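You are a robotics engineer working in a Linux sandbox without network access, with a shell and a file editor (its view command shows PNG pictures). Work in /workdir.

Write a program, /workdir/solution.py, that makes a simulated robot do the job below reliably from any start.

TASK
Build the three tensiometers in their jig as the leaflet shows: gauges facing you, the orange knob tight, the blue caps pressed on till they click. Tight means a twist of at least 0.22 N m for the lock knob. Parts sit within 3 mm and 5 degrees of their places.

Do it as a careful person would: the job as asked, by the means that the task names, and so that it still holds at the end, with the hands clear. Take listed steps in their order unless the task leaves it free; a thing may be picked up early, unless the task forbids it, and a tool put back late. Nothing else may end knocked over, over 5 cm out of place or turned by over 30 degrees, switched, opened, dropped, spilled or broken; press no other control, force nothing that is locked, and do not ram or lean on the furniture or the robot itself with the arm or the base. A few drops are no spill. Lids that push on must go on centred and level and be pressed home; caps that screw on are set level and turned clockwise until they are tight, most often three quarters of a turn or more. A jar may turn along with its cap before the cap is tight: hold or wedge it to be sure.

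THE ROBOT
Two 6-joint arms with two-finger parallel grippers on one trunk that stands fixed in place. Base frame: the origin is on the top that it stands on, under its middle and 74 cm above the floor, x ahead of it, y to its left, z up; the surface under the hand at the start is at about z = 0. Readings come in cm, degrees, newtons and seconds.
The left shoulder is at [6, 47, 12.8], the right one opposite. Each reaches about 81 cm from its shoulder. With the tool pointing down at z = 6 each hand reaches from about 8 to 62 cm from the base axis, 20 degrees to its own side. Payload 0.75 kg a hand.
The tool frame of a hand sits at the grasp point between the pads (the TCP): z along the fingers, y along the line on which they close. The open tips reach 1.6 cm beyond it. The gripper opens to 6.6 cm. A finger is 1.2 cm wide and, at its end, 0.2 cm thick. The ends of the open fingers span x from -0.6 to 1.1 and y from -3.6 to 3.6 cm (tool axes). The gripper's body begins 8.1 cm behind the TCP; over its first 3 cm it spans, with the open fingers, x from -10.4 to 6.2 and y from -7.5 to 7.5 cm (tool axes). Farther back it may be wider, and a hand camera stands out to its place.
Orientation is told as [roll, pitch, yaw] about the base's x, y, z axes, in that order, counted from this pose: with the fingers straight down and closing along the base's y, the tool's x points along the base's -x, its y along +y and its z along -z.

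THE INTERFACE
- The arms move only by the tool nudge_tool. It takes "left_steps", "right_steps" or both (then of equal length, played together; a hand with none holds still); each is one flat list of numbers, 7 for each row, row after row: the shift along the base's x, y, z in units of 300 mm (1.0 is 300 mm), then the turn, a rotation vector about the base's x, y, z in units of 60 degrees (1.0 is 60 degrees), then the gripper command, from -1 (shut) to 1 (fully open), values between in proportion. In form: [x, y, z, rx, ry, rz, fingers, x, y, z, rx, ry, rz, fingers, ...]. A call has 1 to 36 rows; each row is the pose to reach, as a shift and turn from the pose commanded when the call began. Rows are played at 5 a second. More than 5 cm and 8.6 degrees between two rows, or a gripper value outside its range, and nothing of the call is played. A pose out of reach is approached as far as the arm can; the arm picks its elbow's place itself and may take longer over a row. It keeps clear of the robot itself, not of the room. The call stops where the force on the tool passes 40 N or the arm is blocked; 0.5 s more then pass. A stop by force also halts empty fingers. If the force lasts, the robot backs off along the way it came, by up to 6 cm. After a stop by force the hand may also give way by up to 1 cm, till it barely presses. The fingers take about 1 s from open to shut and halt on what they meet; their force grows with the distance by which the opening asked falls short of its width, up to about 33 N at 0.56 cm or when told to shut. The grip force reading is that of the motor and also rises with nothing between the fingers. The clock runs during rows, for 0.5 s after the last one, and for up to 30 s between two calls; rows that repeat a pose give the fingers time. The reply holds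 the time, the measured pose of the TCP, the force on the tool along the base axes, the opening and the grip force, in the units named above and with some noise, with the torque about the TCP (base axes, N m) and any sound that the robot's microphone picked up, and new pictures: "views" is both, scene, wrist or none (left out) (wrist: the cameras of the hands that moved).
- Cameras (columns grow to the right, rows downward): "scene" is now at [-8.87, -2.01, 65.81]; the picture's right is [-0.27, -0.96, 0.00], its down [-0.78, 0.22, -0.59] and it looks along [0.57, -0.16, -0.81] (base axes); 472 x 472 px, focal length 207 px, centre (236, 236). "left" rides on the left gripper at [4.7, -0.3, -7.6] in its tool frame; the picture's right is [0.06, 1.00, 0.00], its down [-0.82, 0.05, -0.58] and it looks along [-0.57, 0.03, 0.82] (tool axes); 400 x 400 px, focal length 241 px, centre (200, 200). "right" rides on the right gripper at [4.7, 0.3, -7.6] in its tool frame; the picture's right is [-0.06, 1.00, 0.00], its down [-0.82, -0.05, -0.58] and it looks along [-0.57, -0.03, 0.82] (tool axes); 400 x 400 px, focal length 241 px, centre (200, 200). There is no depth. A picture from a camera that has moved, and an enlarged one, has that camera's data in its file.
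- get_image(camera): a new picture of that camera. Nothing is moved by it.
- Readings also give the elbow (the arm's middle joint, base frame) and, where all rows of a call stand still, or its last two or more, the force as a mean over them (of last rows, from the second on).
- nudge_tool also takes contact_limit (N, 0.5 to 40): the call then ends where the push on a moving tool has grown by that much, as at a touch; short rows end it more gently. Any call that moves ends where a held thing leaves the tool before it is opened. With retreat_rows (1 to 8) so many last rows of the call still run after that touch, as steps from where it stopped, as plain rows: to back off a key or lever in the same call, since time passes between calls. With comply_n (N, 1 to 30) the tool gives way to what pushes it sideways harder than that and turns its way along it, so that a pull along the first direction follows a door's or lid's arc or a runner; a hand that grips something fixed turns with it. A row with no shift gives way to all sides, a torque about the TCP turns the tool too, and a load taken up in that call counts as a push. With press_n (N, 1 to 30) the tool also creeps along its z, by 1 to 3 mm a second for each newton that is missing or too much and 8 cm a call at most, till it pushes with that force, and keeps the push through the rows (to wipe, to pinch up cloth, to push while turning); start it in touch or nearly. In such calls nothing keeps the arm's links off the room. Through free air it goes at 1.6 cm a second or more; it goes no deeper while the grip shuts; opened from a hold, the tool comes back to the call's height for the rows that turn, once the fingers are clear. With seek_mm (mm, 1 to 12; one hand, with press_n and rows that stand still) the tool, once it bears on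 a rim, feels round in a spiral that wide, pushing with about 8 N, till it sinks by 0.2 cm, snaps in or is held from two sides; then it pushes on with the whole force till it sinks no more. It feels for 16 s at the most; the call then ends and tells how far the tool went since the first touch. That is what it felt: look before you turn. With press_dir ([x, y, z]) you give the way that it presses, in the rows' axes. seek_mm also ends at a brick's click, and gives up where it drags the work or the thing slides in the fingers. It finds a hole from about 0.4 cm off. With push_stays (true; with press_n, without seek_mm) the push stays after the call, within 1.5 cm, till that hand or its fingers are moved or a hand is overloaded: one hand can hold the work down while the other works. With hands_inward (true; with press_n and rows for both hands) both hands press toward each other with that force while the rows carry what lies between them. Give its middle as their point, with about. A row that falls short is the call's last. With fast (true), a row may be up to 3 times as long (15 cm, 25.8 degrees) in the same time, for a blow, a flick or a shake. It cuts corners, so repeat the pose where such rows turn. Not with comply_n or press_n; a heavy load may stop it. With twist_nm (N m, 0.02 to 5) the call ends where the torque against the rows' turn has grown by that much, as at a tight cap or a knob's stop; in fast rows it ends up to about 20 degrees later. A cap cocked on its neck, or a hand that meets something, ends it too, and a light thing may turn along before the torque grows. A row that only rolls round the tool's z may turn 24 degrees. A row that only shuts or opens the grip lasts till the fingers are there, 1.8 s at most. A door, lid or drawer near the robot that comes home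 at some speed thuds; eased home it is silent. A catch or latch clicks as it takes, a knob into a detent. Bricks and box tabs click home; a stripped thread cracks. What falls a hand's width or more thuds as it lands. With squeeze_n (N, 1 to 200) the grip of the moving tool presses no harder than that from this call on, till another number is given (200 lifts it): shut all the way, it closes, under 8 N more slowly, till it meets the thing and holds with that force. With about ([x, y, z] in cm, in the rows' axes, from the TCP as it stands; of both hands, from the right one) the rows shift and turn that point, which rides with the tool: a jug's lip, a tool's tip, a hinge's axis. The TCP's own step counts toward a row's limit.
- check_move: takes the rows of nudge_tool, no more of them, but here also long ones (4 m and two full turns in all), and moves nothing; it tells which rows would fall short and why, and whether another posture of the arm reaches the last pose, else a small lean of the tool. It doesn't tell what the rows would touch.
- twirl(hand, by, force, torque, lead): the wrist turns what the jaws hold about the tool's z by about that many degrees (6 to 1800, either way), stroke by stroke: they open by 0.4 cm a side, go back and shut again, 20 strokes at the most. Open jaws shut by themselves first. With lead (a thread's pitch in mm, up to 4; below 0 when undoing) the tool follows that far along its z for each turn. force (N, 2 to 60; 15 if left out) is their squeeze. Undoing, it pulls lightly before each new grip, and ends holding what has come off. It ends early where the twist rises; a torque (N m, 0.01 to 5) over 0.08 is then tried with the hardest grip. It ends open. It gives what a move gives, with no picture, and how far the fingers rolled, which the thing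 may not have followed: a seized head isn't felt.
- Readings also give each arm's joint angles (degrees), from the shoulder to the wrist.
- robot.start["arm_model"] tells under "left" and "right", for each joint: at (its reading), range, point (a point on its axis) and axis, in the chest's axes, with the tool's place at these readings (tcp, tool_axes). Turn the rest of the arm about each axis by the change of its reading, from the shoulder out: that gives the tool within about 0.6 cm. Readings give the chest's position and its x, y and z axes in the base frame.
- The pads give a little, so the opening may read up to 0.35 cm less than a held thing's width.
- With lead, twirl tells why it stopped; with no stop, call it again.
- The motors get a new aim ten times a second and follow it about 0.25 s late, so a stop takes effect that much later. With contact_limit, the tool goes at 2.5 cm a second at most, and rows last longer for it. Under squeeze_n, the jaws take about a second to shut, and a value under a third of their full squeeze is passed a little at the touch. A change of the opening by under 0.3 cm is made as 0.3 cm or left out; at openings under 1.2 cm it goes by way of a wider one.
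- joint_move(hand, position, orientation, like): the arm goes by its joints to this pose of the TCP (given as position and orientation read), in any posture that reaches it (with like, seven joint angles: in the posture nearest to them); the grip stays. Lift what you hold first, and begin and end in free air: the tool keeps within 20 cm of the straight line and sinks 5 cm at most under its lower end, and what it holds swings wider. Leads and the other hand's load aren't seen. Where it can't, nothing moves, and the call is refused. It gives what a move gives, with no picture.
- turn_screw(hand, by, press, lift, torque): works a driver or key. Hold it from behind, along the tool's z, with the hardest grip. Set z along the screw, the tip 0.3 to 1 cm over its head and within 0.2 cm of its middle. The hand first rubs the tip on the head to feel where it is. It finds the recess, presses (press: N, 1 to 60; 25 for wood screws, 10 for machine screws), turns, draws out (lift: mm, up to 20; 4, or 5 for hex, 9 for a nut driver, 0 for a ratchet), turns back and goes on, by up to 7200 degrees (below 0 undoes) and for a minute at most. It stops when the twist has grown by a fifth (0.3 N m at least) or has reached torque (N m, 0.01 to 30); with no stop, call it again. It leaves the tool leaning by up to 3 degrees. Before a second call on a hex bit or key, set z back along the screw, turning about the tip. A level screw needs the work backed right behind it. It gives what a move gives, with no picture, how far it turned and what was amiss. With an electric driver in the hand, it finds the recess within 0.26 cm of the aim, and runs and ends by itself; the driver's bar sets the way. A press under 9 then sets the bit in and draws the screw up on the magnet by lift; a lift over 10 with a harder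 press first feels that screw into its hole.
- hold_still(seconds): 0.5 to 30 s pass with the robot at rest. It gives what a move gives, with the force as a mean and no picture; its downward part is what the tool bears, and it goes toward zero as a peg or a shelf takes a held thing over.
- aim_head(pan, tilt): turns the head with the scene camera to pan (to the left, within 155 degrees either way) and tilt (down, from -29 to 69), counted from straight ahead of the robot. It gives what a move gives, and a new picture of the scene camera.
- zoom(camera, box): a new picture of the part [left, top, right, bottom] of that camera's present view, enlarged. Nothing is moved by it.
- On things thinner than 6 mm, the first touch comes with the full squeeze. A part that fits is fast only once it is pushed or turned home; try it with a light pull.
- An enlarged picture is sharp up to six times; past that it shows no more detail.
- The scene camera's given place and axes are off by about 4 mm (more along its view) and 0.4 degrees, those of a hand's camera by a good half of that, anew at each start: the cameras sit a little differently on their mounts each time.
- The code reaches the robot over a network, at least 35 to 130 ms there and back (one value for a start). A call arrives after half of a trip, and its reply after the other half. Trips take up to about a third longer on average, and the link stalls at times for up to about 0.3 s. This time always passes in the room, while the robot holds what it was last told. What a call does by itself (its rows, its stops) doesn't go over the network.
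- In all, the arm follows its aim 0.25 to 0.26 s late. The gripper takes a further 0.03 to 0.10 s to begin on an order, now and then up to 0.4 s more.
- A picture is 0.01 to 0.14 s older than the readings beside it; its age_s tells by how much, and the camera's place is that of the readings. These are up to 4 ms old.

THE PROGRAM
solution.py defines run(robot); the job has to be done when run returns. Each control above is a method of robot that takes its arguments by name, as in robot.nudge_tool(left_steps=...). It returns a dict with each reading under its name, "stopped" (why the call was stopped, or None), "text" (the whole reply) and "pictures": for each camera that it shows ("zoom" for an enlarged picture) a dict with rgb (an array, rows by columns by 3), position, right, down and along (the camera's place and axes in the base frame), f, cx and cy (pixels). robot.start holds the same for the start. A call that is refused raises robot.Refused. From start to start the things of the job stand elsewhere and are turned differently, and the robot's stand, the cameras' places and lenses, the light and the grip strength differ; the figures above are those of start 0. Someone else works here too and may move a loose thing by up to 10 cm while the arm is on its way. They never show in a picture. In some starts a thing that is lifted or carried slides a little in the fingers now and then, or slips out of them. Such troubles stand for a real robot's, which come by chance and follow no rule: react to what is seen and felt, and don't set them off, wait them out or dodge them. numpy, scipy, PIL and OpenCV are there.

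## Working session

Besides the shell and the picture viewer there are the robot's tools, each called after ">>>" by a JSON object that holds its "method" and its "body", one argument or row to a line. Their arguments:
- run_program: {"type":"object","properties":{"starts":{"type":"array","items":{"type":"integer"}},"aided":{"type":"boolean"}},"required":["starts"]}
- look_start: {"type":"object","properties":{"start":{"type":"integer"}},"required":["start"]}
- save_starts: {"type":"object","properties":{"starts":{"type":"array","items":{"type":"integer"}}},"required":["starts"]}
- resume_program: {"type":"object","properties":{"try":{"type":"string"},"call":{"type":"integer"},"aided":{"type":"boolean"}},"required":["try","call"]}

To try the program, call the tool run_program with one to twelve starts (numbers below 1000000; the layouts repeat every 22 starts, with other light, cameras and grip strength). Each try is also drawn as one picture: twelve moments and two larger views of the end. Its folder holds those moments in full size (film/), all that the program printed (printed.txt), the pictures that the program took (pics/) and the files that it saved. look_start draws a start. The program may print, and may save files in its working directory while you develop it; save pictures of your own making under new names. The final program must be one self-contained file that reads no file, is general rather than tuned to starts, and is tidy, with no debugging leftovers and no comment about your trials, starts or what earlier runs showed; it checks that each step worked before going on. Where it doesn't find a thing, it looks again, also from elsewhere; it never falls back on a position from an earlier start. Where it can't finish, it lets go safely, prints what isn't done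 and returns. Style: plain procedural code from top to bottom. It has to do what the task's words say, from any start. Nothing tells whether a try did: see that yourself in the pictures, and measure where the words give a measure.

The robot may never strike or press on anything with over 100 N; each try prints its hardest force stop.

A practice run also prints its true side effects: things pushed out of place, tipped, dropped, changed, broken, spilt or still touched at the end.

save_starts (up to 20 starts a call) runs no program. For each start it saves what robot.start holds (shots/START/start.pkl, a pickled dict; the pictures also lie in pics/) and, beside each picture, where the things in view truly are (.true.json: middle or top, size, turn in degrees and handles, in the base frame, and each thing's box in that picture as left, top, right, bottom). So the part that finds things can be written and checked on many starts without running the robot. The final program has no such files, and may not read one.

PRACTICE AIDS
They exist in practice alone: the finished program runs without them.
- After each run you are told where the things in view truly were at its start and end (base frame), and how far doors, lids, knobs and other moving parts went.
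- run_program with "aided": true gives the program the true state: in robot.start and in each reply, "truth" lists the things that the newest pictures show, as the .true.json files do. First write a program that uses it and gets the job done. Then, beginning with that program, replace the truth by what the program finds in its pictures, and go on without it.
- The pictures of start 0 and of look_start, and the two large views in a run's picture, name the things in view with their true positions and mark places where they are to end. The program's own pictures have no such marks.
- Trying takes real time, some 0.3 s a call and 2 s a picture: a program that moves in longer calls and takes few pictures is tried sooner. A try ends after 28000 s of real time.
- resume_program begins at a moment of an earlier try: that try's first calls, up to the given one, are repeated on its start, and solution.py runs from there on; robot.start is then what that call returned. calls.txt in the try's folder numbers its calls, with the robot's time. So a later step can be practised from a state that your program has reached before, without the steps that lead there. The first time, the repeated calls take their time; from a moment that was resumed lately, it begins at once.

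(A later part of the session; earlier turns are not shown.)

```bash
cd /workdir && cat src/a_*.py src/b_*.py src/c_*.py
```

```text
"""Builds three tensiometers in their jig.

Lengths are in cm, angles in radians unless a name says otherwise. The program keeps a model of the
things, the arms and the cameras, with one covariance for all of it, and corrects that model by the
edges in each picture. Every part is looked at before it is taken, in the hand, and after it is set.
"""
import cv2
import numpy as np
from scipy.spatial import ConvexHull
from scipy.spatial.transform import Rotation

DEG = np.pi / 180
X, Y, Z = np.eye(3)
HANDS = ('left', 'right')

link = {}     # the robot, its newest reply and the random numbers
world = {}    # name: parent, pose in the parent, shape, and slot in the covariance
arms = {}     # hand: geometry, readings, error terms and the commanded state
belief = {}   # the covariance, and each camera's colour of the mat


# ---------------------------------------------------------------- frames

def frame(rotvec=(0, 0, 0), at=(0, 0, 0)):
    T = np.eye(4)
    T[:3, :3] = cv2.Rodrigues(np.array(rotvec, float))[0]
    T[:3, 3] = at
    return T


def shift(x=0, y=0, z=0):
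    return frame(at=(x, y, z))


def inv(T):
    return np.linalg.inv(T)


def apply(T, points):
    return np.asarray(points, float) @ T[:3, :3].T + T[:3, 3]


def moved(T, step):
    """T after a shift and a turn along its own axes."""
    return T @ frame(step[3:], step[:3])


def difference(A, B):
    """The shift and the turn, along the outer axes, that lead from B to A."""
    return np.r_[A[:3, 3] - B[:3, 3], Rotation.from_matrix(A[:3, :3] @ B[:3, :3].T).as_rotvec()]


def displaced(T, step):
    """T after a shift and a turn along the outer axes."""
    out = frame(step[3:]) @ T
    out[:3, 3] = T[:3, 3] + step[:3]
    return out


def adjoint(T):
    R = T[:3, :3]
    return np.block([[R, np.cross(T[:3, 3], R.T).T], [np.zeros((3, 3)), R]])


def pointing(heading, lean):
    """The tool pointing down, then leant toward a heading; its camera lies on the low side."""
    return frame(Z * heading) @ frame(Y * (np.pi - lean))


def tilt_of(T):
    return np.arccos(np.clip(T[2, 2], -1, 1))


def yaw_of(T):
    return np.arctan2(T[1, 0], T[0, 0])


def norm(v):
    return np.linalg.norm(v, axis=-1)


# ---------------------------------------------------------------- shapes

def rod(radius, low, high, base=np.eye(4), bore=0, rings=None, sides=True, colour=None):
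    """A cylinder or tube along z; rings are the (radius, z) of the circles that show on it."""
    rings = [(radius, low), (radius, high)] if rings is None else rings
    return dict(base=base, radius=radius, span=(low, high), bore=bore, rings=rings, sides=sides, colour=colour)


def hull(corners, lines=(), colour=None):
    """A convex solid; lines are the pairs of corners between which an edge shows."""
    corners = np.array(corners, float)
    planes = np.unique(ConvexHull(corners).equations.round(6), axis=0)
    return dict(corners=corners, planes=planes, lines=lines, colour=colour)


def block(low, high, colour=None):
    corners = [(x, y, z) for x in (low[0], high[0]) for y in (low[1], high[1]) for z in (low[2], high[2])]
    lines = [(i, i + bit) for bit in (1, 2, 4) for i in range(8) if not i & bit]
    return hull(corners, lines if colour else (), colour)


def circle(radius, z, count):
    angle = np.arange(count) * 2 * np.pi / count
    return np.c_[radius * np.cos(angle), radius * np.sin(angle), np.full(count, z)]


def outline(shape, eye, spacing):
    """Points on the edges and contours that an eye could see, and the edges' directions there."""
    points, directions = [np.zeros((0, 3))], [np.zeros((0, 3))]
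    for solid in shape:
        if 'planes' in solid:
            lines = [solid['corners'][list(pair)] for pair in solid['lines']]
        else:
            base, radius, lines = solid['base'], solid['radius'], []
            for ring, z in solid['rings']:
                around = circle(ring, z, max(10, int(2 * np.pi * ring / spacing)))
                points.append(apply(base, around))
                directions.append(np.cross(Z, around) / ring @ base[:3, :3].T)
            x, y, _ = apply(inv(base), eye)
            for side in (-1, 1) if solid['sides'] else ():
                angle = np.arctan2(y, x) + side * np.arccos(min(1, radius / np.hypot(x, y)))
                lines.append(apply(base, [(radius * np.cos(angle), radius * np.sin(angle), z) for z in solid['span']]))
        for a, b in lines:
            count = max(2, int(norm(b - a) / spacing))
            points.append(a + np.outer((np.arange(count) + 0.5) / count, b - a))
            directions.append(np.tile((b - a) / norm(b - a), (count, 1)))
    return np.vstack(points), np.vstack(directions)


def hides(shape, eye, points, margin):
    """Which of the points the shape, grown by a margin, hides from the eye."""
    hidden = np.zeros(len(points), bool)
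    for solid in shape:
        if 'planes' in solid:
            normals, offsets = solid['planes'][:, :3], solid['planes'][:, 3] - margin
            rate = (points - eye) @ normals.T + 1e-9
            crossing = -(normals @ eye + offsets) / rate
            hidden |= np.where(rate < 0, crossing, 0).max(1).clip(0) < np.where(rate > 0, crossing, 1).min(1).clip(None, 1)
            continue
        back = inv(solid['base'])
        start = apply(back, eye)
        ray = apply(back, points) - start + 1e-9
        square = ray[:, 0] ** 2 + ray[:, 1] ** 2
        nearest = -(ray[:, :2] @ start[:2]) / square
        outer, inner = (np.sqrt((nearest ** 2 - (start[:2] @ start[:2] - radius ** 2) / square).clip(0))
                        for radius in (solid['radius'] + margin, max(0, solid['bore'] - margin)))
        ends = (np.add(solid['span'], (-margin, margin))[:, None] - start[2]) / ray[:, 2]
        enter = np.maximum(ends.min(0), nearest - outer).clip(0)
        leave = np.minimum(ends.max(0), nearest + outer).clip(None, 1)
        hidden |= (enter < leave) & ((solid['bore'] == 0) | (enter < nearest - inner) | (leave > nearest + inner))
    return hidden


def distance_to(shape, points):
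    """About how far each point lies outside the shape."""
    out = np.full(len(points), np.inf)
    for solid in shape:
        if 'planes' in solid:
            far = (points @ solid['planes'][:, :3].T + solid['planes'][:, 3]).max(1)
        else:
            own = apply(inv(solid['base']), points)
            beside = norm(own[:, :2]) - solid['radius']
            beyond = np.maximum(solid['span'][0] - own[:, 2], own[:, 2] - solid['span'][1])
            far = np.where((beside > 0) & (beyond > 0), np.hypot(beside, beyond), np.maximum(beside, beyond))
        out = np.minimum(out, far)
    return out


def skin(shape, spacing):
    """Points spread over the surface of a shape."""
    points = []
    for solid in shape:
        if 'planes' in solid:
            for a, b, c in solid['corners'][ConvexHull(solid['corners']).simplices]:
                count = 1 + int(max(norm(b - a), norm(c - a), norm(c - b)) / spacing)
                points += [[a + ((b - a) * i + (c - a) * j) / count] for i in range(count + 1) for j in range(count + 1 - i)]
        else:
            for z in np.linspace(*solid['span'], 2 + int(np.ptp(solid['span']) / spacing)):
                points.append(apply(solid['base'], circle(solid['radius'], z, 6 + int(6 * solid['radius'] / spacing))))
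    points = np.vstack(points)
    return points[np.unique((points * 2 / spacing).round(), axis=0, return_index=True)[1]]


# ---------------------------------------------------------------- the things of the job
# Each has its origin in the middle of its underside, its front toward -x and its length along y.
# It is searched for by its first colour, and known again by its last.

STATIONS = {'red': 7.5, 'yellow': 0, 'green': -7.5}
SHAFT_LENGTH = {'red': 7.5, 'yellow': 9.5, 'green': 11.5}
PLATE_TOP, POST_TOP, POST_Y, BOARD_TOP, BAR_THICKNESS = 1.6, 10.5, 13.5, 1.58, 1.2
STUDS = ((-POST_Y, 13.04), (POST_Y, 12.25))
TALLEST = 23.0

JIG = [block((-4.43, -15.43, 0), (4.43, 15.43, 1.54), 'grey')]
JIG += [rod(1.9, 1.54, 4.57, shift(y=y), 1.35, [(1.9, 1.54), (1.9, 4.57), (1.35, 4.57), (1.15, 4.37)]) for y in STATIONS.values()]
JIG += [rod(0.895, 1.54, 10.48, shift(y=y)) for y in (POST_Y, -POST_Y)]
JIG += [rod(0.29, 10.48, top - 0.15, shift(y=y), rings=[(0.2, top)]) for y, top in STUDS]

SHAFT_BOARD = [block((-7.46, -9.45, 0), (7.46, 9.45, 1.53), 'wood')]
SHAFT_BOARD += [rod(1.8, 1.53, 3.59, shift(-4.2, y), 1.3, [(1.8, 1.53), (1.8, 3.59), (1.3, 3.59)]) for y in (6.2, 0, -6.2)]
GAUGE_BOARD = [block((-3.96, -10.45, 0), (3.96, 10.45, 1.52), 'wood')]

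BAR = [block((-2, -15, 0), (2, 15, BAR_THICKNESS), 'dark')]
BAR += [rod(radius, BAR_THICKNESS, BAR_THICKNESS, shift(y=y), rings=[(radius, BAR_THICKNESS)], sides=False)
        for y, radius in ((POST_Y, 0.365), (7.5, 1.205), (0, 1.205), (-7.5, 1.205), (-POST_Y, 0.365))]

TIP = [rod(1.1, 0.6, 4.2, rings=(), colour='white'), rod(1.1, 4.2, 5.0, colour='black'),
       rod(0.75, 5.0, 6.35, rings=[(0.6, 6.5), (0.75, 6.35)], colour='black')]
HEAD = [rod(1.5, 0, 4.42, rings=[(1.15, 0), (1.5, 0), (1.5, 4.42)], colour='white'), rod(0.79, 4.42, 5.42),
        rod(1.87, 2.09, 3.45, frame(-Y * np.pi / 2, (0, 0, 2.67)), rings=[(1.87, 2.09), (1.78, 3.51)])]
KNOB = [rod(1.43, 0.75, 2.02, rings=[(1.43, 0.75), (1.43, 2.02), (0.32, 2.18)], colour='orange'), rod(0.8, 0, 0.75, rings=[(0.8, 0), (0.32, 0)])]
CAP = [rod(1.2, 0, 1.61, rings=[(0.85, 0), (1.2, 0), (1.2, 1.61), (1.02, 1.78)], colour='blue')]


def shaft_shape(colour):
    top = SHAFT_LENGTH[colour]
    return [rod(1.1, 0, top - 0.15, rings=[(0.775, 0), (1.1, 0), (1.1, top - 0.15), (0.775, top)], colour=colour)]


def finger_shape(opening, side):
    """One finger in the tool's frame; only the edges at its end are tracked."""
    blade = [(0.86, 0.0, 1.72), (-0.17, 0.0, 1.69), (-2.74, 0.715, -5.36), (2.08, 0.47, -3.98), (1.79, 2.746, -3.57), (-2.4, 2.6, -5.36)]
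    root = [(x, y, z) for y in (0.55, 2.7) for x, z in ((2.08, -3.98), (2.7, -4.6), (2.8, -5.4), (2.2, -8.1), (-2.0, -8.1), (-2.7, -5.5))]
    return [hull([(x, side * (y + opening / 2), z) for x, y, z in corners], lines)
            for corners, lines in ((blade, ((0, 1), (1, 2), (0, 4))), (root, ()))]


PALM = [block((-2.6, -7.5, -11.1), (3.5, 7.5, -8.1)), block((-2.6, -3, -20), (2.6, 3, -11.1)),
        block((-10.4, -2.3, -15), (-2.6, 2.3, -9))]
HAND_CAMERA = [block((3.2, -1.5, -10), (6.2, 1.5, -7))]
ARM_FOOT = [rod(10.2, -12.8, -12, rings=(), sides=False), rod(6.6, -12, -5, rings=(), sides=False),
            rod(4.5, -5, 2.5, rings=(), sides=False)]
MAST = [rod(4, 0, 2, rings=(), sides=False), rod(2.3, 0, 45, frame(-Y * 14 * DEG), rings=(), sides=False)]
FOOT_GUARD, MAST_GUARD = [rod(11.2, -12.8, -4.5)], [rod(6.4, 0, 4.4), rod(4.7, 0, 45, frame(-Y * 14 * DEG))]

# Bounds on brightness, red against blue and green against both, as logarithms relative to the mat.
COLOURS = {'red': ((-2.5, 1.0, -1.5), (0.6, 4, -0.15)), 'yellow': ((-1.5, 1.0, 0.25), (1.2, 4, 1.5)),
           'green': ((-2, -0.3, 0.25), (0.6, 0.8, 1.5)), 'blue': ((-2, -3, -0.35), (0.8, -0.3, 0.25)),
           'orange': ((-1.3, 0.9, -0.15), (1, 4, 0.36)), 'wood': ((-1, 0.6, -0.12), (0.6, 1.3, 0.18)),
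           'grey': ((-0.6, 0.15, -0.1), (0.8, 0.6, 0.15)), 'dark': ((-1.3, 0.1, -0.12), (-0.25, 0.55, 0.1)),
           'white': ((-0.7, 0.15, -0.1), (1.3, 0.95, 0.2)), 'black': ((-4, -0.4, -0.5), (-0.8, 1.6, 0.5)),
           'paper': ((0.25, 0.15, -0.1), (1.5, 0.7, 0.15))}


# ---------------------------------------------------------------- the arms
# Joints: waist, upper arm from the vertical, elbow, forearm roll, wrist pitch, wrist roll.

JOINT_AXES = (Z, Y, Y, Z, Y, Z)
JOINT_LOW = np.array([-75.5, -88, 0, -172, 8, -172]) * DEG
JOINT_HIGH = np.array([75.5, 80, 164, 172, 123, 172]) * DEG
LINK_MASS = np.array([0, 0.8, 0.75, 0, 0.95, 0])


def chain(hand, joints):
    """The frames of the six joints and of the tool."""
    T, frames = shift(*arms[hand]['shoulder']), []
    for axis, angle, length in zip(JOINT_AXES, joints, arms[hand]['lengths']):
        frames.append(T @ frame(axis * angle))
        T = frames[-1] @ shift(z=length)
    return frames + [T]


def joints_for(hand, T):
    """The joints that bring the tool to T with the wrist bent forward; the elbow is 0 if out of reach."""
    _, upper, fore, _, last, _ = arms[hand]['lengths']
    x, y, z = T[:3, 3] - last * T[:3, 2] - arms[hand]['shoulder']
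    elbow = np.arccos(np.clip((x * x + y * y + z * z - upper ** 2 - fore ** 2) / (2 * upper * fore), -1, 1))
    waist = np.arctan2(y, x)
    shoulder = np.arctan2(np.hypot(x, y), z) - np.arctan2(fore * np.sin(elbow), upper + fore * np.cos(elbow))
    M = (frame(Z * waist) @ frame(Y * (shoulder + elbow))).T @ T
    return np.array([waist, shoulder, elbow, np.arctan2(M[1, 2], M[0, 2]), tilt_of(M), np.arctan2(M[2, 1], -M[2, 0])])


def twists(frames):
    """How a turn of each joint moves the tool's frame, about the origin."""
    axes = np.array([T[:3, :3] @ axis for T, axis in zip(frames, JOINT_AXES)])
    return np.c_[np.cross([T[:3, 3] for T in frames[:6]], axes), axes].T


def weight_torques(hand, joints):
    """The torque of the arm's own weight on each joint, in N m."""
    frames = chain(hand, joints)
    centres = np.array([(a[:3, 3] + b[:3, 3]) / 2 for a, b in zip(frames, frames[1:])])
    centres[4] = apply(frames[6], (-1, 0, -11))
    loads = np.c_[np.outer(LINK_MASS, -Z), np.cross(centres, -Z) * LINK_MASS[:, None]] * 0.098
    return np.einsum('ij,ji->i', np.cumsum(loads[::-1], 0)[::-1], twists(frames))


def tool_at(hand, joints):
    """Where the tool truly is when the joints read so."""
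    return chain(hand, joints + arms[hand]['offsets'])[6] @ world[hand]['local']


def joints_to_read(hand, T):
    """What the joints will read when the tool truly is at T."""
    return joints_for(hand, T @ inv(world[hand]['local'])) - arms[hand]['offsets']


# ---------------------------------------------------------------- the model

def spread(across, up, tilt_deg, turn_deg):
    return np.array([across, across, up, tilt_deg * DEG, tilt_deg * DEG, turn_deg * DEG])


PLAY = spread(0.035, 0.035, 0.1, 0.1)


def new_slot(deviations):
    size = len(belief['covariance'])
    belief['covariance'] = np.pad(belief['covariance'], (0, len(deviations)))
    belief['covariance'][size:, size:] = np.diag(np.square(deviations))
    return slice(size, size + len(deviations))


def put(name, parent, local, deviations, shape=None):
    """Enters a thing in the model, or sets it anew, forgetting what was known of its place."""
    if name not in world:
        world[name] = dict(slot=new_slot(deviations), shape=shape or [])
    world[name].update(parent=parent, local=local)
    slot, covariance = world[name]['slot'], belief['covariance']
    covariance[slot, :] = covariance[:, slot] = 0
    covariance[slot, slot] = np.diag(np.square(deviations))


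def loosen(name, deviations, axes=None):
    """Takes in that a thing may have moved against its parent, along its own axes or about the pose given."""
    A, slot = np.eye(6) if axes is None else adjoint(inv(pose(name)) @ axes), world[name]['slot']
    belief['covariance'][slot, slot] += A @ np.diag(np.square(deviations)) @ A.T


def attach(name, parent):
    """Hands a thing over to another parent, where it is."""
    T, carry = pose(name), np.eye(len(belief['covariance']))
    carry[world[name]['slot']] = inv(adjoint(T)) @ (sensitivity(name) - sensitivity(parent))
    belief['covariance'] = carry @ belief['covariance'] @ carry.T
    world[name].update(parent=parent, local=inv(pose(parent)) @ T)


def pose(name):
    if name is None:
        return np.eye(4)
    if name in HANDS:
        return tool_at(name, arms[name]['joints'])
    return pose(world[name]['parent']) @ world[name]['local']


def sensitivity(name):
    """How the errors of the model move a thing, as twists about the origin."""
    if name is None:
        return np.zeros((6, len(belief['covariance'])))
    J = sensitivity(world[name]['parent'])
    J[:, world[name]['slot']] = adjoint(pose(name))
    if name in HANDS:
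        J[:, arms[name]['slot']] = twists(chain(name, arms[name]['joints'] + arms[name]['offsets']))
    return J


def correct(errors):
    for node in world.values():
        node['local'] = moved(node['local'], errors[node['slot']])
    for arm in arms.values():
        arm['offsets'] = arm['offsets'] + errors[arm['slot']]


def riders(name):
    """A thing and all that rides on it."""
    return [name] + [rider for child, node in world.items() if node['parent'] == name for rider in riders(child)]


def hand_shape(opening):
    return finger_shape(opening, -1) + finger_shape(opening, 1) + PALM


def arm_shape(hand, joints):
    frames, lengths = chain(hand, joints), arms[hand]['lengths']
    return [rod(3, 0, lengths[1] + 2, frames[1] @ frame(-Y * 11 * DEG)), rod(3.8, -7, lengths[2] + 3, frames[2])]


def note_pose(hand, T):
    """Takes in a reading of the tool's pose; what the joints' offsets don't explain fades as the arm moves on."""
    arm = arms[hand]
    joints = arm['coarse joints'].copy()
    for _ in range(2):
        frames = chain(hand, joints)
        J = inv(adjoint(frames[6])) @ twists(frames)
        J, miss = J * (scale := spread(1, 1, 500, 500))[:, None], difference(inv(frames[6]) @ T, np.eye(4)) * scale
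        joints += np.linalg.solve(J.T @ J + 0.01 * np.eye(6), J.T @ miss)
    keep = np.exp(-norm(joints - arm['joints']) / (60 * DEG))
    arm['joints'] = joints
    world[hand]['local'] = moved(np.eye(4), keep * difference(world[hand]['local'], np.eye(4)))
    slot = world[hand]['slot']
    belief['covariance'][slot, :] *= keep
    belief['covariance'][:, slot] *= keep
    loosen(hand, PLAY * np.sqrt(1 - keep ** 2))


def tool_reading(reply, hand):
    R = Rotation.from_euler('xyz', reply[hand + '_orientation'], degrees=True)
    return frame(R.as_rotvec(), reply[hand + '_position']) @ pointing(0, 0)


def joint_reading(reply, hand):
    side = -1 if hand == 'left' else 1
    return np.delete(reply[hand + '_joint angles'], 2) * DEG * (side, 1, 1, side, 1, side)


def camera_reading(picture):
    R = Rotation.from_matrix(np.c_[picture['right'], picture['down'], picture['along']])
    return frame(R.as_rotvec(), picture['position'])


def note(reply):
    """Takes in the readings of a reply."""
    link['reply'] = reply
    link['snapped'] |= any(sound in reply['text'].partition('heard')[2] for sound in ('snap', 'click'))
    for hand, arm in arms.items():
        arm['coarse joints'] = joint_reading(reply, hand) + arm['zero']
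        note_pose(hand, tool_reading(reply, hand))
        if reply[hand + '_finger_gap'] != arm.get('opening'):
            arm['opening'] = reply[hand + '_finger_gap']
            world[hand]['shape'] = hand_shape(arm['opening'])
    return reply


def begin(robot):
    """Sets up the model of the robot from its first readings."""
    start = robot.start
    for table in (link, world, arms, belief):
        table.clear()
    link.update(robot=robot, pictures=start['pictures'], random=np.random.default_rng(0), snapped=False, worker=None)
    belief.update(covariance=np.zeros((0, 0)), mat={})
    for hand in HANDS:
        model = start['arm_model'][hand]
        shoulder, elbow, wrist = np.array(model['point'])[[1, 3, 5]]
        arm = arms[hand] = dict(shoulder=start['chest position'] + shoulder @ start['chest axes'],
                                lengths=(0, norm(elbow - shoulder), norm(wrist - elbow), 0, norm(model['tcp'] - wrist), 0),
                                slot=new_slot(np.array([1.5, 0.5, 0.5, 4, 3, 3]) * DEG),
                                offsets=np.zeros(6), way=np.zeros(6), grip=1.0)
        arm['joints'] = joints_for(hand, tool_reading(start, hand))
        arm['zero'] = arm['joints'] - joint_reading(start, hand)
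        arm['aim'] = command_for(hand, arm['joints'])
        arm['mount'] = inv(tool_reading(start, hand)) @ camera_reading(start['pictures'][hand])
        put(hand, None, np.eye(4), PLAY)
        put(hand + ' camera', hand, arm['mount'], spread(0.2, 0.35, 0.2, 0.2))
        put(hand + ' foot', None, shift(*arm['shoulder']), np.zeros(6), ARM_FOOT)
    put('mast', None, np.eye(4), np.zeros(6), MAST)
    note(start)
```

```bash
cd /workdir && cat src/d_*.py src/e_*.py
```

```text
# ---------------------------------------------------------------- seeing

def view_of(camera, picture):
    if camera in HANDS:
        note_pose(camera, camera_reading(picture) @ inv(arms[camera]['mount']))
    rgb = picture['rgb'].astype(np.float32)
    return dict(camera=camera + ' camera', f=picture['f'], centre=np.array([picture['cx'], picture['cy']]) - 0.5,
                size=len(rgb), maps={}, smooth=cv2.GaussianBlur(rgb, (0, 0), 0.7),
                light=cv2.GaussianBlur((rgb / 255) ** 2.2, (0, 0), 0.7))


def project(view, points):
    """The pixels of points that are given in the camera's frame."""
    return view['f'] * points[..., :2] / np.maximum(points[..., 2:], 1e-3) + view['centre']


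def sample(image, pixels):
    index = np.clip(pixels + 0.5, 0, len(image) - 1).astype(int)
    return image[index[..., 1], index[..., 0]]


def colour_features(view):
    if 'features' not in view:
        red, green, blue = np.moveaxis(np.log(view['smooth'] + 5), 2, 0)
        view['features'] = np.dstack([(red + green + blue) / 3, red - blue, green - (red + blue) / 2])
    return view['features']


def colour_mask(view, colour, shade=0.0):
    """The pixels of a colour; shade widens the bounds on their brightness."""
    if (colour, shade) not in view['maps']:
        features = colour_features(view) - belief['mat'][view['camera']]
        low, high = np.add(COLOURS[colour], np.outer((-shade, shade / 2), X))
        view['maps'][colour, shade] = ((features > low) & (features < high)).all(2)
    return view['maps'][colour, shade]


def edge_maps(view, blur):
    """For twelve directions, how much of an edge runs across that direction near each pixel."""
    if 'sharp' not in view['maps']:
        image, maps = np.log(view['smooth'] + 25), []
        right, down = cv2.Sobel(image, cv2.CV_32F, 1, 0) / 8, cv2.Sobel(image, cv2.CV_32F, 0, 1) / 8
        rr, rd, dd = (right * right).sum(2), (right * down).sum(2), (down * down).sum(2)
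        for angle in np.arange(12) * np.pi / 12:
            c, s = float(np.cos(angle)), float(np.sin(angle))
            across = (c * c * rr + 2 * c * s * rd + s * s * dd).clip(0)
            maps.append(((np.sqrt(across) - 1.5 * np.sqrt((rr + dd - across).clip(0)) - 0.01) / 0.05).clip(0, 1))
        view['maps']['sharp'] = maps
    if blur not in view['maps']:
        view['maps'][blur] = np.array([cv2.GaussianBlur(one, (0, 0), blur) for one in view['maps']['sharp']])
    return view['maps'][blur]


def nearest_edges(view, pixels, normals, reach):
    """How far along each normal the best edge lies, in pixels, and how clear it is (0 to 1)."""
    steps = np.arange(-2 * reach - 2, 2 * reach + 3) / 2
    along = normals[:, ::-1] * (-1, 1)
    profile = 0
    for aside in (-1.5, 0, 1.5):
        grid = ((pixels + aside * along)[:, None] + steps[:, None] * normals[:, None]).astype(np.float32)
        profile = profile + cv2.remap(view['light'], grid, None, cv2.INTER_CUBIC, borderMode=cv2.BORDER_REPLICATE) / 3
    level = profile.mean(1, keepdims=True).clip(1e-4) ** (1 / 2.2)
    slope = norm((profile[:, 2:] - profile[:, :-2]) / (2.2 * (level + 0.02) ** 1.2)) / (level.mean(2) + 0.1)
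    before, middle, after = slope[:, :-2], slope[:, 1:-1], slope[:, 2:]
    peaks = (middle >= before) & (middle > after) & (middle > 0.035)
    best = np.arange(len(pixels)), (peaks * np.sqrt(middle) * np.exp(-(steps[2:-2] / (0.8 * reach)) ** 2)).argmax(1)
    offsets = steps[2:-2][best[1]] + 0.25 * (before - after)[best] / np.minimum((before - 2 * middle + after)[best], -1e-6)
    return offsets * peaks[best], (middle[best] / 0.12).clip(0, 1) * peaks[best]


def in_sight(view, points, but=()):
    """Which points lie in the picture with nothing of the model, but the things named, before them."""
    C = pose(view['camera'])
    own = apply(inv(C), points)
    pixels = project(view, own)
    seen = (own[:, 2] > 1) & (pixels.min(1) > 4) & (pixels.max(1) < view['size'] - 5) & (points[:, 2] > -0.3)
    for hand in HANDS:
        seen[seen] = ~hides(arm_shape(hand, arms[hand]['joints']), C[:3, 3], points[seen], 0)
    for name, node in world.items():
        if name not in but and node['shape'] and seen.any():
            back, shape, margin = inv(pose(name)), node['shape'], -0.03
            if name in HANDS:
                shape, margin = (shape, 0.08) if view['camera'] == name + ' camera' else (shape + HAND_CAMERA, 0.4)
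            seen[seen] = ~hides(shape, apply(back, C[:3, 3]), apply(back, points[seen]), margin)
    return seen


def visible_edges(view, name, T, group=False):
    """Points and directions of the edges that the view would show of a thing at T, in the thing's frame."""
    eye = apply(inv(T), pose(view['camera'])[:3, 3])
    parts = [(world[rider]['shape'], inv(pose(name)) @ pose(rider)) for rider in (riders(name) if group else [name])]
    edges = [(outline(shape, apply(inv(at), eye), 4 * max(norm(eye), 8) / view['f']), at) for shape, at in parts]
    points = np.vstack([apply(at, points) for (points, _), at in edges])
    directions = np.vstack([directions @ at[:3, :3].T for (_, directions), at in edges])
    seen = in_sight(view, apply(T, points), riders(name))
    for rider in riders(name):
        back = inv(pose(rider)) @ pose(name)
        seen[seen] = ~hides(world[rider]['shape'], apply(back, eye), apply(back, points[seen]), -0.03)
    return points[seen], directions[seen]


def edge_geometry(view, T, points, directions):
    """The edges' pixels and normals, and how a step of the thing moves them along these normals."""
    M = inv(pose(view['camera'])) @ T
    own = apply(M, points)
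    pixels = project(view, own)
    along = project(view, apply(M, points + 0.01 * directions)) - pixels
    normals = along[:, ::-1] * (1, -1) / (norm(along)[:, None] + 1e-12)
    gradient = np.c_[normals, -(normals * own[:, :2]).sum(1) / own[:, 2]] * view['f'] / own[:, 2:] @ M[:3, :3]
    return pixels, normals, np.c_[gradient, np.cross(points, gradient)]


def coloured(name, which):
    """The solids of a thing that have its first colour (0) or its last (-1)."""
    solids = [solid for solid in world[name]['shape'] if solid['colour']]
    return [solid for solid in solids if solid['colour'] == solids[which]['colour']]


def colour_probes(view, name, T):
    """Points well within what would show of a thing's coloured solids, and the mask of that colour."""
    solids = coloured(name, -1)
    if 'probes' not in solids[0]:
        solids[0]['probes'] = skin(solids, 0.7 if 'radius' in solids[0] else 2.0)
    points = solids[0]['probes']
    points = points[~hides(world[name]['shape'], apply(inv(T), pose(view['camera'])[:3, 3]), points, -0.05)]
    points = points[in_sight(view, apply(T, points), [name])]
    return 0.8 * points + 0.2 * points.sum(0) / max(1, len(points)), colour_mask(view, solids[0]['colour'], 0.5)


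def search(view, name, T, covariance):
    """Tries many poses near T and gives the step to the one that agrees best with the picture."""
    points, directions = visible_edges(view, name, T, group=name not in HANDS)
    if len(points) < 8:
        return np.zeros(6)
    points, directions = points[::1 + len(points) // 200], directions[::1 + len(points) // 200]
    _, normals, J = edge_geometry(view, T, points, directions)
    effect = J.T @ J / len(J)
    doubt = np.sqrt(np.trace(effect @ covariance))
    if doubt < 1.5:
        return np.zeros(6)
    bins = np.round(np.arctan2(normals[:, 1], normals[:, 0]) * 12 / np.pi).astype(int) % 12
    weights = (np.bincount(bins // 2)[bins // 2] + 8.0) ** -0.5
    probes, mask = colour_probes(view, name, T) if name not in HANDS else (np.zeros((0, 3)), None)
    M, random = inv(pose(view['camera'])) @ T, link['random']
    precision = inv(covariance)
    steps = random.normal(size=(2500 if doubt > 4 else 600, 6)) @ np.linalg.cholesky(covariance).T * 1.2
    for blur in [blur for blur in (8, 4, 2) if blur < doubt / 1.5] + [1.2]:
        R = M[:3, :3] @ Rotation.from_rotvec(steps[:, 3:]).as_matrix()
        pixels = project(view, np.vstack([points, probes]) @ R.transpose(0, 2, 1) + apply(M, steps[:, :3])[:, None])
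        index = np.clip(pixels[:, :len(points)] + 0.5, 0, view['size'] - 1).astype(int)
        scores = edge_maps(view, blur)[bins, index[..., 1], index[..., 0]] @ weights
        scores *= np.exp(-0.008 * ((steps @ precision) * steps).sum(1))
        if len(probes):
            scores *= 0.3 + sample(mask, pixels[:, len(points):]).mean(1)
        best = steps[np.argsort(-scores)[:30]]
        scatter = np.linalg.cholesky(inv(effect / blur ** 2 + 4 * precision))
        steps = np.vstack([best, np.repeat(best, 30, 0) + 0.7 * random.normal(size=(900, 6)) @ scatter.T])
    return best[0]


def match(view, name, T, covariance):
    """Fits a thing near T to the picture. Gives the step, what the edges tell of it, and how well it fits."""
    step = search(view, name, T, covariance)
    points, directions = visible_edges(view, name, moved(T, step))
    if len(points) < 12:
        return None
    for reach in (5, 4, 3, 2, 2):
        pixels, normals, J = edge_geometry(view, moved(T, step), points, directions)
        J[:, :3] = J[:, :3] @ frame(step[3:])[:3, :3].T
        offsets, clarity = nearest_edges(view, pixels, normals, reach)
        weights = clarity / (1 + (offsets / (0.35 * reach)) ** 2) / (0.4 * reach) ** 2
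        information, pull = J.T @ (J * weights[:, None]), J.T @ (weights * (offsets + J @ step))
        step = covariance @ np.linalg.solve(np.eye(6) + information @ covariance, pull)
    colour = 1.0
    if name not in HANDS:
        probes, mask = colour_probes(view, name, moved(T, step))
        if len(probes):
            colour = sample(mask, project(view, apply(inv(pose(view['camera'])) @ moved(T, step), probes))).mean()
    return dict(step=step, information=information, pull=pull, count=len(points), colour=colour,
                fit=np.mean(np.sqrt(clarity) * np.exp(-(offsets / 1.2) ** 2)))


def agrees(found, least):
    return found['fit'] > least and found['colour'] > (0.1 if found['fit'] > 0.75 else 0.3)


def track(view, name, within=None, least=0.26):
    """Corrects the model by a thing's edges. True if it shows, False if it is not there, None if it is hidden."""
    T, covariance = pose(name), belief['covariance']
    J = inv(adjoint(T)) @ (sensitivity(name) - sensitivity(view['camera']))
    ray = np.r_[apply(inv(T), pose(view['camera'])[:3, 3]), 0, 0, 0]
    flaws = np.diag(spread(0.012, 0.012, 0.12, 0.12) ** 2) + np.outer(ray, ray) * 0.002 ** 2
    expected = J @ covariance @ J.T + flaws
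    found = match(view, name, T, expected if within is None else within)
    if found is None or not agrees(found, least):
        return found and False
    gain = covariance @ J.T @ inv(np.eye(6) + found['information'] @ expected)
    correct(gain @ found['pull'])
    covariance = covariance - gain @ found['information'] @ J @ covariance
    belief['covariance'] = (covariance + covariance.T) / 2
    return True


def box_round(camera, points):
    """The square of a camera's picture that holds these points; without points, the whole picture."""
    first = link['pictures'][camera]
    size = len(first['rgb'])
    if points is None:
        return [0, 0, size, size]
    lens = dict(f=first['f'], centre=np.array([first['cx'], first['cy']]))
    pixels = project(lens, apply(inv(pose(camera + ' camera')), points)).clip(0, size)
    half = np.clip(np.ptp(pixels, axis=0).max() / 2 + 6, size / 10, size / 2)
    middle = np.clip((pixels.min(0) + pixels.max(0)) / 2, half, size - half)
    return [int(edge) for edge in np.r_[middle - half, middle + half]]


def snap(camera, box=None):
    return view_of(camera, link['robot'].zoom(camera=camera, box=box or box_round(camera, None))['pictures']['zoom'])


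# ---------------------------------------------------------------- finding things

UPRIGHT = np.eye(4)
ON_PEG = spread(0.04, 0.01, 0.6, 0)
LOST = shift(z=-200)


def is_known(name):
    return pose(name)[2, 3] > -50


def learn_mat(view):
    """Notes the mat's colour as this camera shows it."""
    points = np.mgrid[8:46:1.5, -66:40:1.5, 0:1].reshape(3, -1).T
    points = points[in_sight(view, points)]
    pixels = project(view, apply(inv(pose(view['camera'])), points))
    belief['mat'][view['camera']] = np.median(sample(colour_features(view), pixels), 0)


def rays_through(view, rows, columns):
    return np.c_[(np.c_[columns, rows] - view['centre']) / view['f'], np.ones(len(rows))] @ pose(view['camera'])[:3, :3].T


def with_changes(view, first):
    """A copy of a view that notes where it differs, by more than a shadow, from an earlier one."""
    change = cv2.GaussianBlur(colour_features(view) - colour_features(first), (0, 0), 1.5)
    return dict(view, changed=(change[..., 0] > 0.25) | (norm(change[..., 1:]) > 0.2))


def unexplained(view, colour):
    """A copy of a view in which a colour counts only where no known thing accounts for it.
    In a view of changes it counts only where they are, and what stands still accounts for none."""
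    mask = colour_mask(view, colour) & view.get('changed', True)
    eye = pose(view['camera'])[:3, 3]
    far = eye + 200 * rays_through(view, rows, columns)
    for name in (*SEATS, *HANDS) if 'changed' in view else world:
        if world[name]['shape'] and is_known(name):
            covered = hides(world[name]['shape'], apply(inv(pose(name)), eye), apply(inv(pose(name)), far), 0.3)
            mask[rows[covered], columns[covered]] = False
    mask = cv2.morphologyEx(mask.astype(np.uint8), cv2.MORPH_OPEN, np.ones((3, 3)))
    return dict(view, maps={(colour, 0.0): mask, (colour, 0.5): cv2.dilate(mask, np.ones((3, 3)))})


def patches(view, mask, height):
    """The middles and areas of the patches of a mask, taken to lie at this height over the table."""
    count, labels = cv2.connectedComponents(cv2.dilate(mask, np.ones((3, 3))))
    eye, rays = pose(view['camera'])[:3, 3], rays_through(view, rows, columns)
    depths = (eye[2] - height) / (-rays[:, 2]).clip(0.05)
    points, areas = eye + rays * depths[:, None], (depths / view['f']) ** 2 / (-rays[:, 2]).clip(0.05)
    near = (np.abs(points[:, 0] - 25) < 33) & (np.abs(points[:, 1] + 12) < 66)
    members = [near & (labels[rows, columns] == label) for label in range(1, count)]
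    return [(np.average(points[member], 0, areas[member]), areas[member].sum()) for member in members if member.any()]


def is_round(name):
    return all('radius' in solid and np.allclose(solid['base'], np.eye(4)) for solid in world[name]['shape'])


def resting(name, rest, level):
    """A thing's pose when it lies in this way at this level."""
    return shift(z=level - apply(rest, skin(world[name]['shape'], 0.7))[:, 2].min()) @ rest


def turned_about(name, rest, eye, spot):
    """A thing that lies in this way, turned every way round, with its coloured part in line with an eye and a spot."""
    yaws = [0] if is_round(name) and abs(rest[2, 2]) > 0.99 else range(-60, 91, 30) if name in ('jig', 'bar') else range(0, 360, 30)
    middle = apply(rest, skin(coloured(name, 0), 0.7).mean(0))
    spot = eye + (spot - eye) * (middle[2] - eye[2]) / (spot[2] - eye[2])
    return [frame(Z * yaw * DEG, spot) @ shift(*-middle) @ rest for yaw in yaws]


def guesses(view, name, rests):
    """Poses in which a thing might lie under the patches of its colour."""
    body = skin(coloured(name, 0), 0.7)
    mask, sizes = colour_mask(view, coloured(name, 0)[0]['colour']), np.sort(np.ptp(body, axis=0))
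    return [T for rest in rests for spot, area in patches(view, mask, apply(rest, body.mean(0))[2])
            if 0.2 * sizes[0] * sizes[1] + 0.1 * sizes[1] * sizes[2] < area < 3 * sizes[1] * sizes[2]
            for T in turned_about(name, rest, pose(view['camera'])[:3, 3], spot)]


def sightings(view, name, poses, tilt_deg):
    """Fits a thing to a view from each of these poses; gives those that hold and are borne by something, with a score."""
    whole, things, found = skin(world[name]['shape'], 1.0), obstacles(HANDS[0], riders(name) + ['leaflet', *HANDS]), []
    doubt = spread(0.4 + 0.06 * np.ptp(whole, axis=0).max(), 0.1 + tilt_deg / 18, tilt_deg, 12)
    for T in poses:
        if clearance(apply(T, whole), things) > 1:
            continue
        world[name].update(parent=None, local=T)
        axes = adjoint(inv(T) @ shift(*apply(T, whole.mean(0))))
        fitted = match(view, name, T, axes @ np.diag(doubt ** 2) @ axes.T)
        if fitted and agrees(fitted, 0.55 if view['camera'] == 'scene camera' else 0.68 if name in SEATS else 0.35):
            T = world[name]['local'] = moved(T, fitted['step'])
            length = fitted['count'] * norm(T[:3, 3] - pose(view['camera'])[:3, 3]) / view['f']
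            if clearance(apply(T, whole), things) < 0.8 and clearance(apply(T, whole), things, table=False) > -0.8:
                found.append((fitted['fit'] ** 2 * fitted['colour'] * group_fit(view, name) * np.sqrt(length), T, view))
    world[name]['local'] = LOST
    return found


def best_of(found):
    return max(found, key=lambda sighting: sighting[0])[1:]


def adopt(name, T, view, deviations):
    """Enters a thing in the model where a view shows it."""
    put(name, None, T, deviations)
    loosen_on_table(name, 4, 15)
    return track(view, name, np.diag(spread(0.2, 0.2, 1, 1) ** 2)) or forget(name)


def search_for(name, views, rests, tilt_deg):
    views = [unexplained(view, coloured(name, 0)[0]['colour']) for view in views]
    return [found for view in views for found in sightings(view, name, guesses(view, name, rests), tilt_deg)]


def find(name, views):
    """Searches the views for a thing that stands flat on the table, and enters it in the model."""
    found = search_for(name, views, [UPRIGHT], 0.6)
    if not found:
        return False
    T, view = best_of(found)
    return adopt(name, frame(Z * yaw_of(T), T[:3, 3] * (1, 1, 0)), view, np.zeros(6))


def forget(name):
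    put(name, None, LOST, np.zeros(6))


def lose(name):
    """Takes in that a thing is no longer where it was thought to be."""
    node = world[name]
    node['last seen'] = pose(name)[:3, 3]
    if node['parent'] not in HANDS:
        node['home'] = node['parent'], node['local']
    forget(name)


def group_fit(view, name):
    """The share of the edges of a thing and its riders that the picture bears out."""
    pixels, normals, _ = edge_geometry(view, pose(name), *visible_edges(view, name, pose(name), group=True))
    return np.mean(nearest_edges(view, pixels, normals, 2)[1]) if len(pixels) else 0


def loosen_on_table(name, across, turn_deg):
    """Takes in that a thing may have slid and turned on the table."""
    loosen(name, spread(across, 0.01, 0.05, turn_deg), shift(*pose(name)[:3, 3]))


def list_things():
    """Enters all things in the model, as yet unfound; the parts ride on their boards."""
    for name, shape in (('jig', JIG), ('shaft board', SHAFT_BOARD), ('gauge board', GAUGE_BOARD), ('bar', BAR), ('knob', KNOB)):
        put(name, None, LOST, np.zeros(6), shape)
    for index, colour in enumerate(('green', 'red', 'yellow')):
        put(f'tip {index}', 'shaft board', shift(-4.2, 6.2 * (1 - index), BOARD_TOP), spread(0.08, 0.03, 2, 0), TIP)
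        put(f'{colour} shaft', 'shaft board', shift(4.2, 6.2 * (1 - index), BOARD_TOP), ON_PEG, shaft_shape(colour))
        put(f'head {index}', 'gauge board', shift(1.2, 7 * (1 - index), BOARD_TOP), ON_PEG + spread(0, 0, 0, 12), HEAD)
        put(f'cap {index}', None, LOST, np.zeros(6), CAP)


def mark_leaflet(view):
    """Enters the leaflet's stand as an obstacle that leans back from where its white foot begins."""
    points = np.mgrid[36:75:0.5, -90:50:1.0, 0:1].reshape(3, -1).T
    points = points[in_sight(view, points)]
    white = cv2.morphologyEx(colour_mask(view, 'paper').astype(np.uint8), cv2.MORPH_OPEN, np.ones((5, 5)))
    points = points[sample(white, project(view, apply(inv(pose(view['camera'])), points))) > 0]
    if len(points) > 100:
        foot = np.percentile(points[:, 0], 0.5)
        left = np.percentile(points[points[:, 0] < foot + 6, 1], 99) + 2
        corners = [(x, y, z) for y in (0, -48) for x, z in ((0, 0), (20, 0), (9, 28), (14, 28))]
        put('leaflet', None, shift(foot, left), np.zeros(6), [hull(corners)])
```

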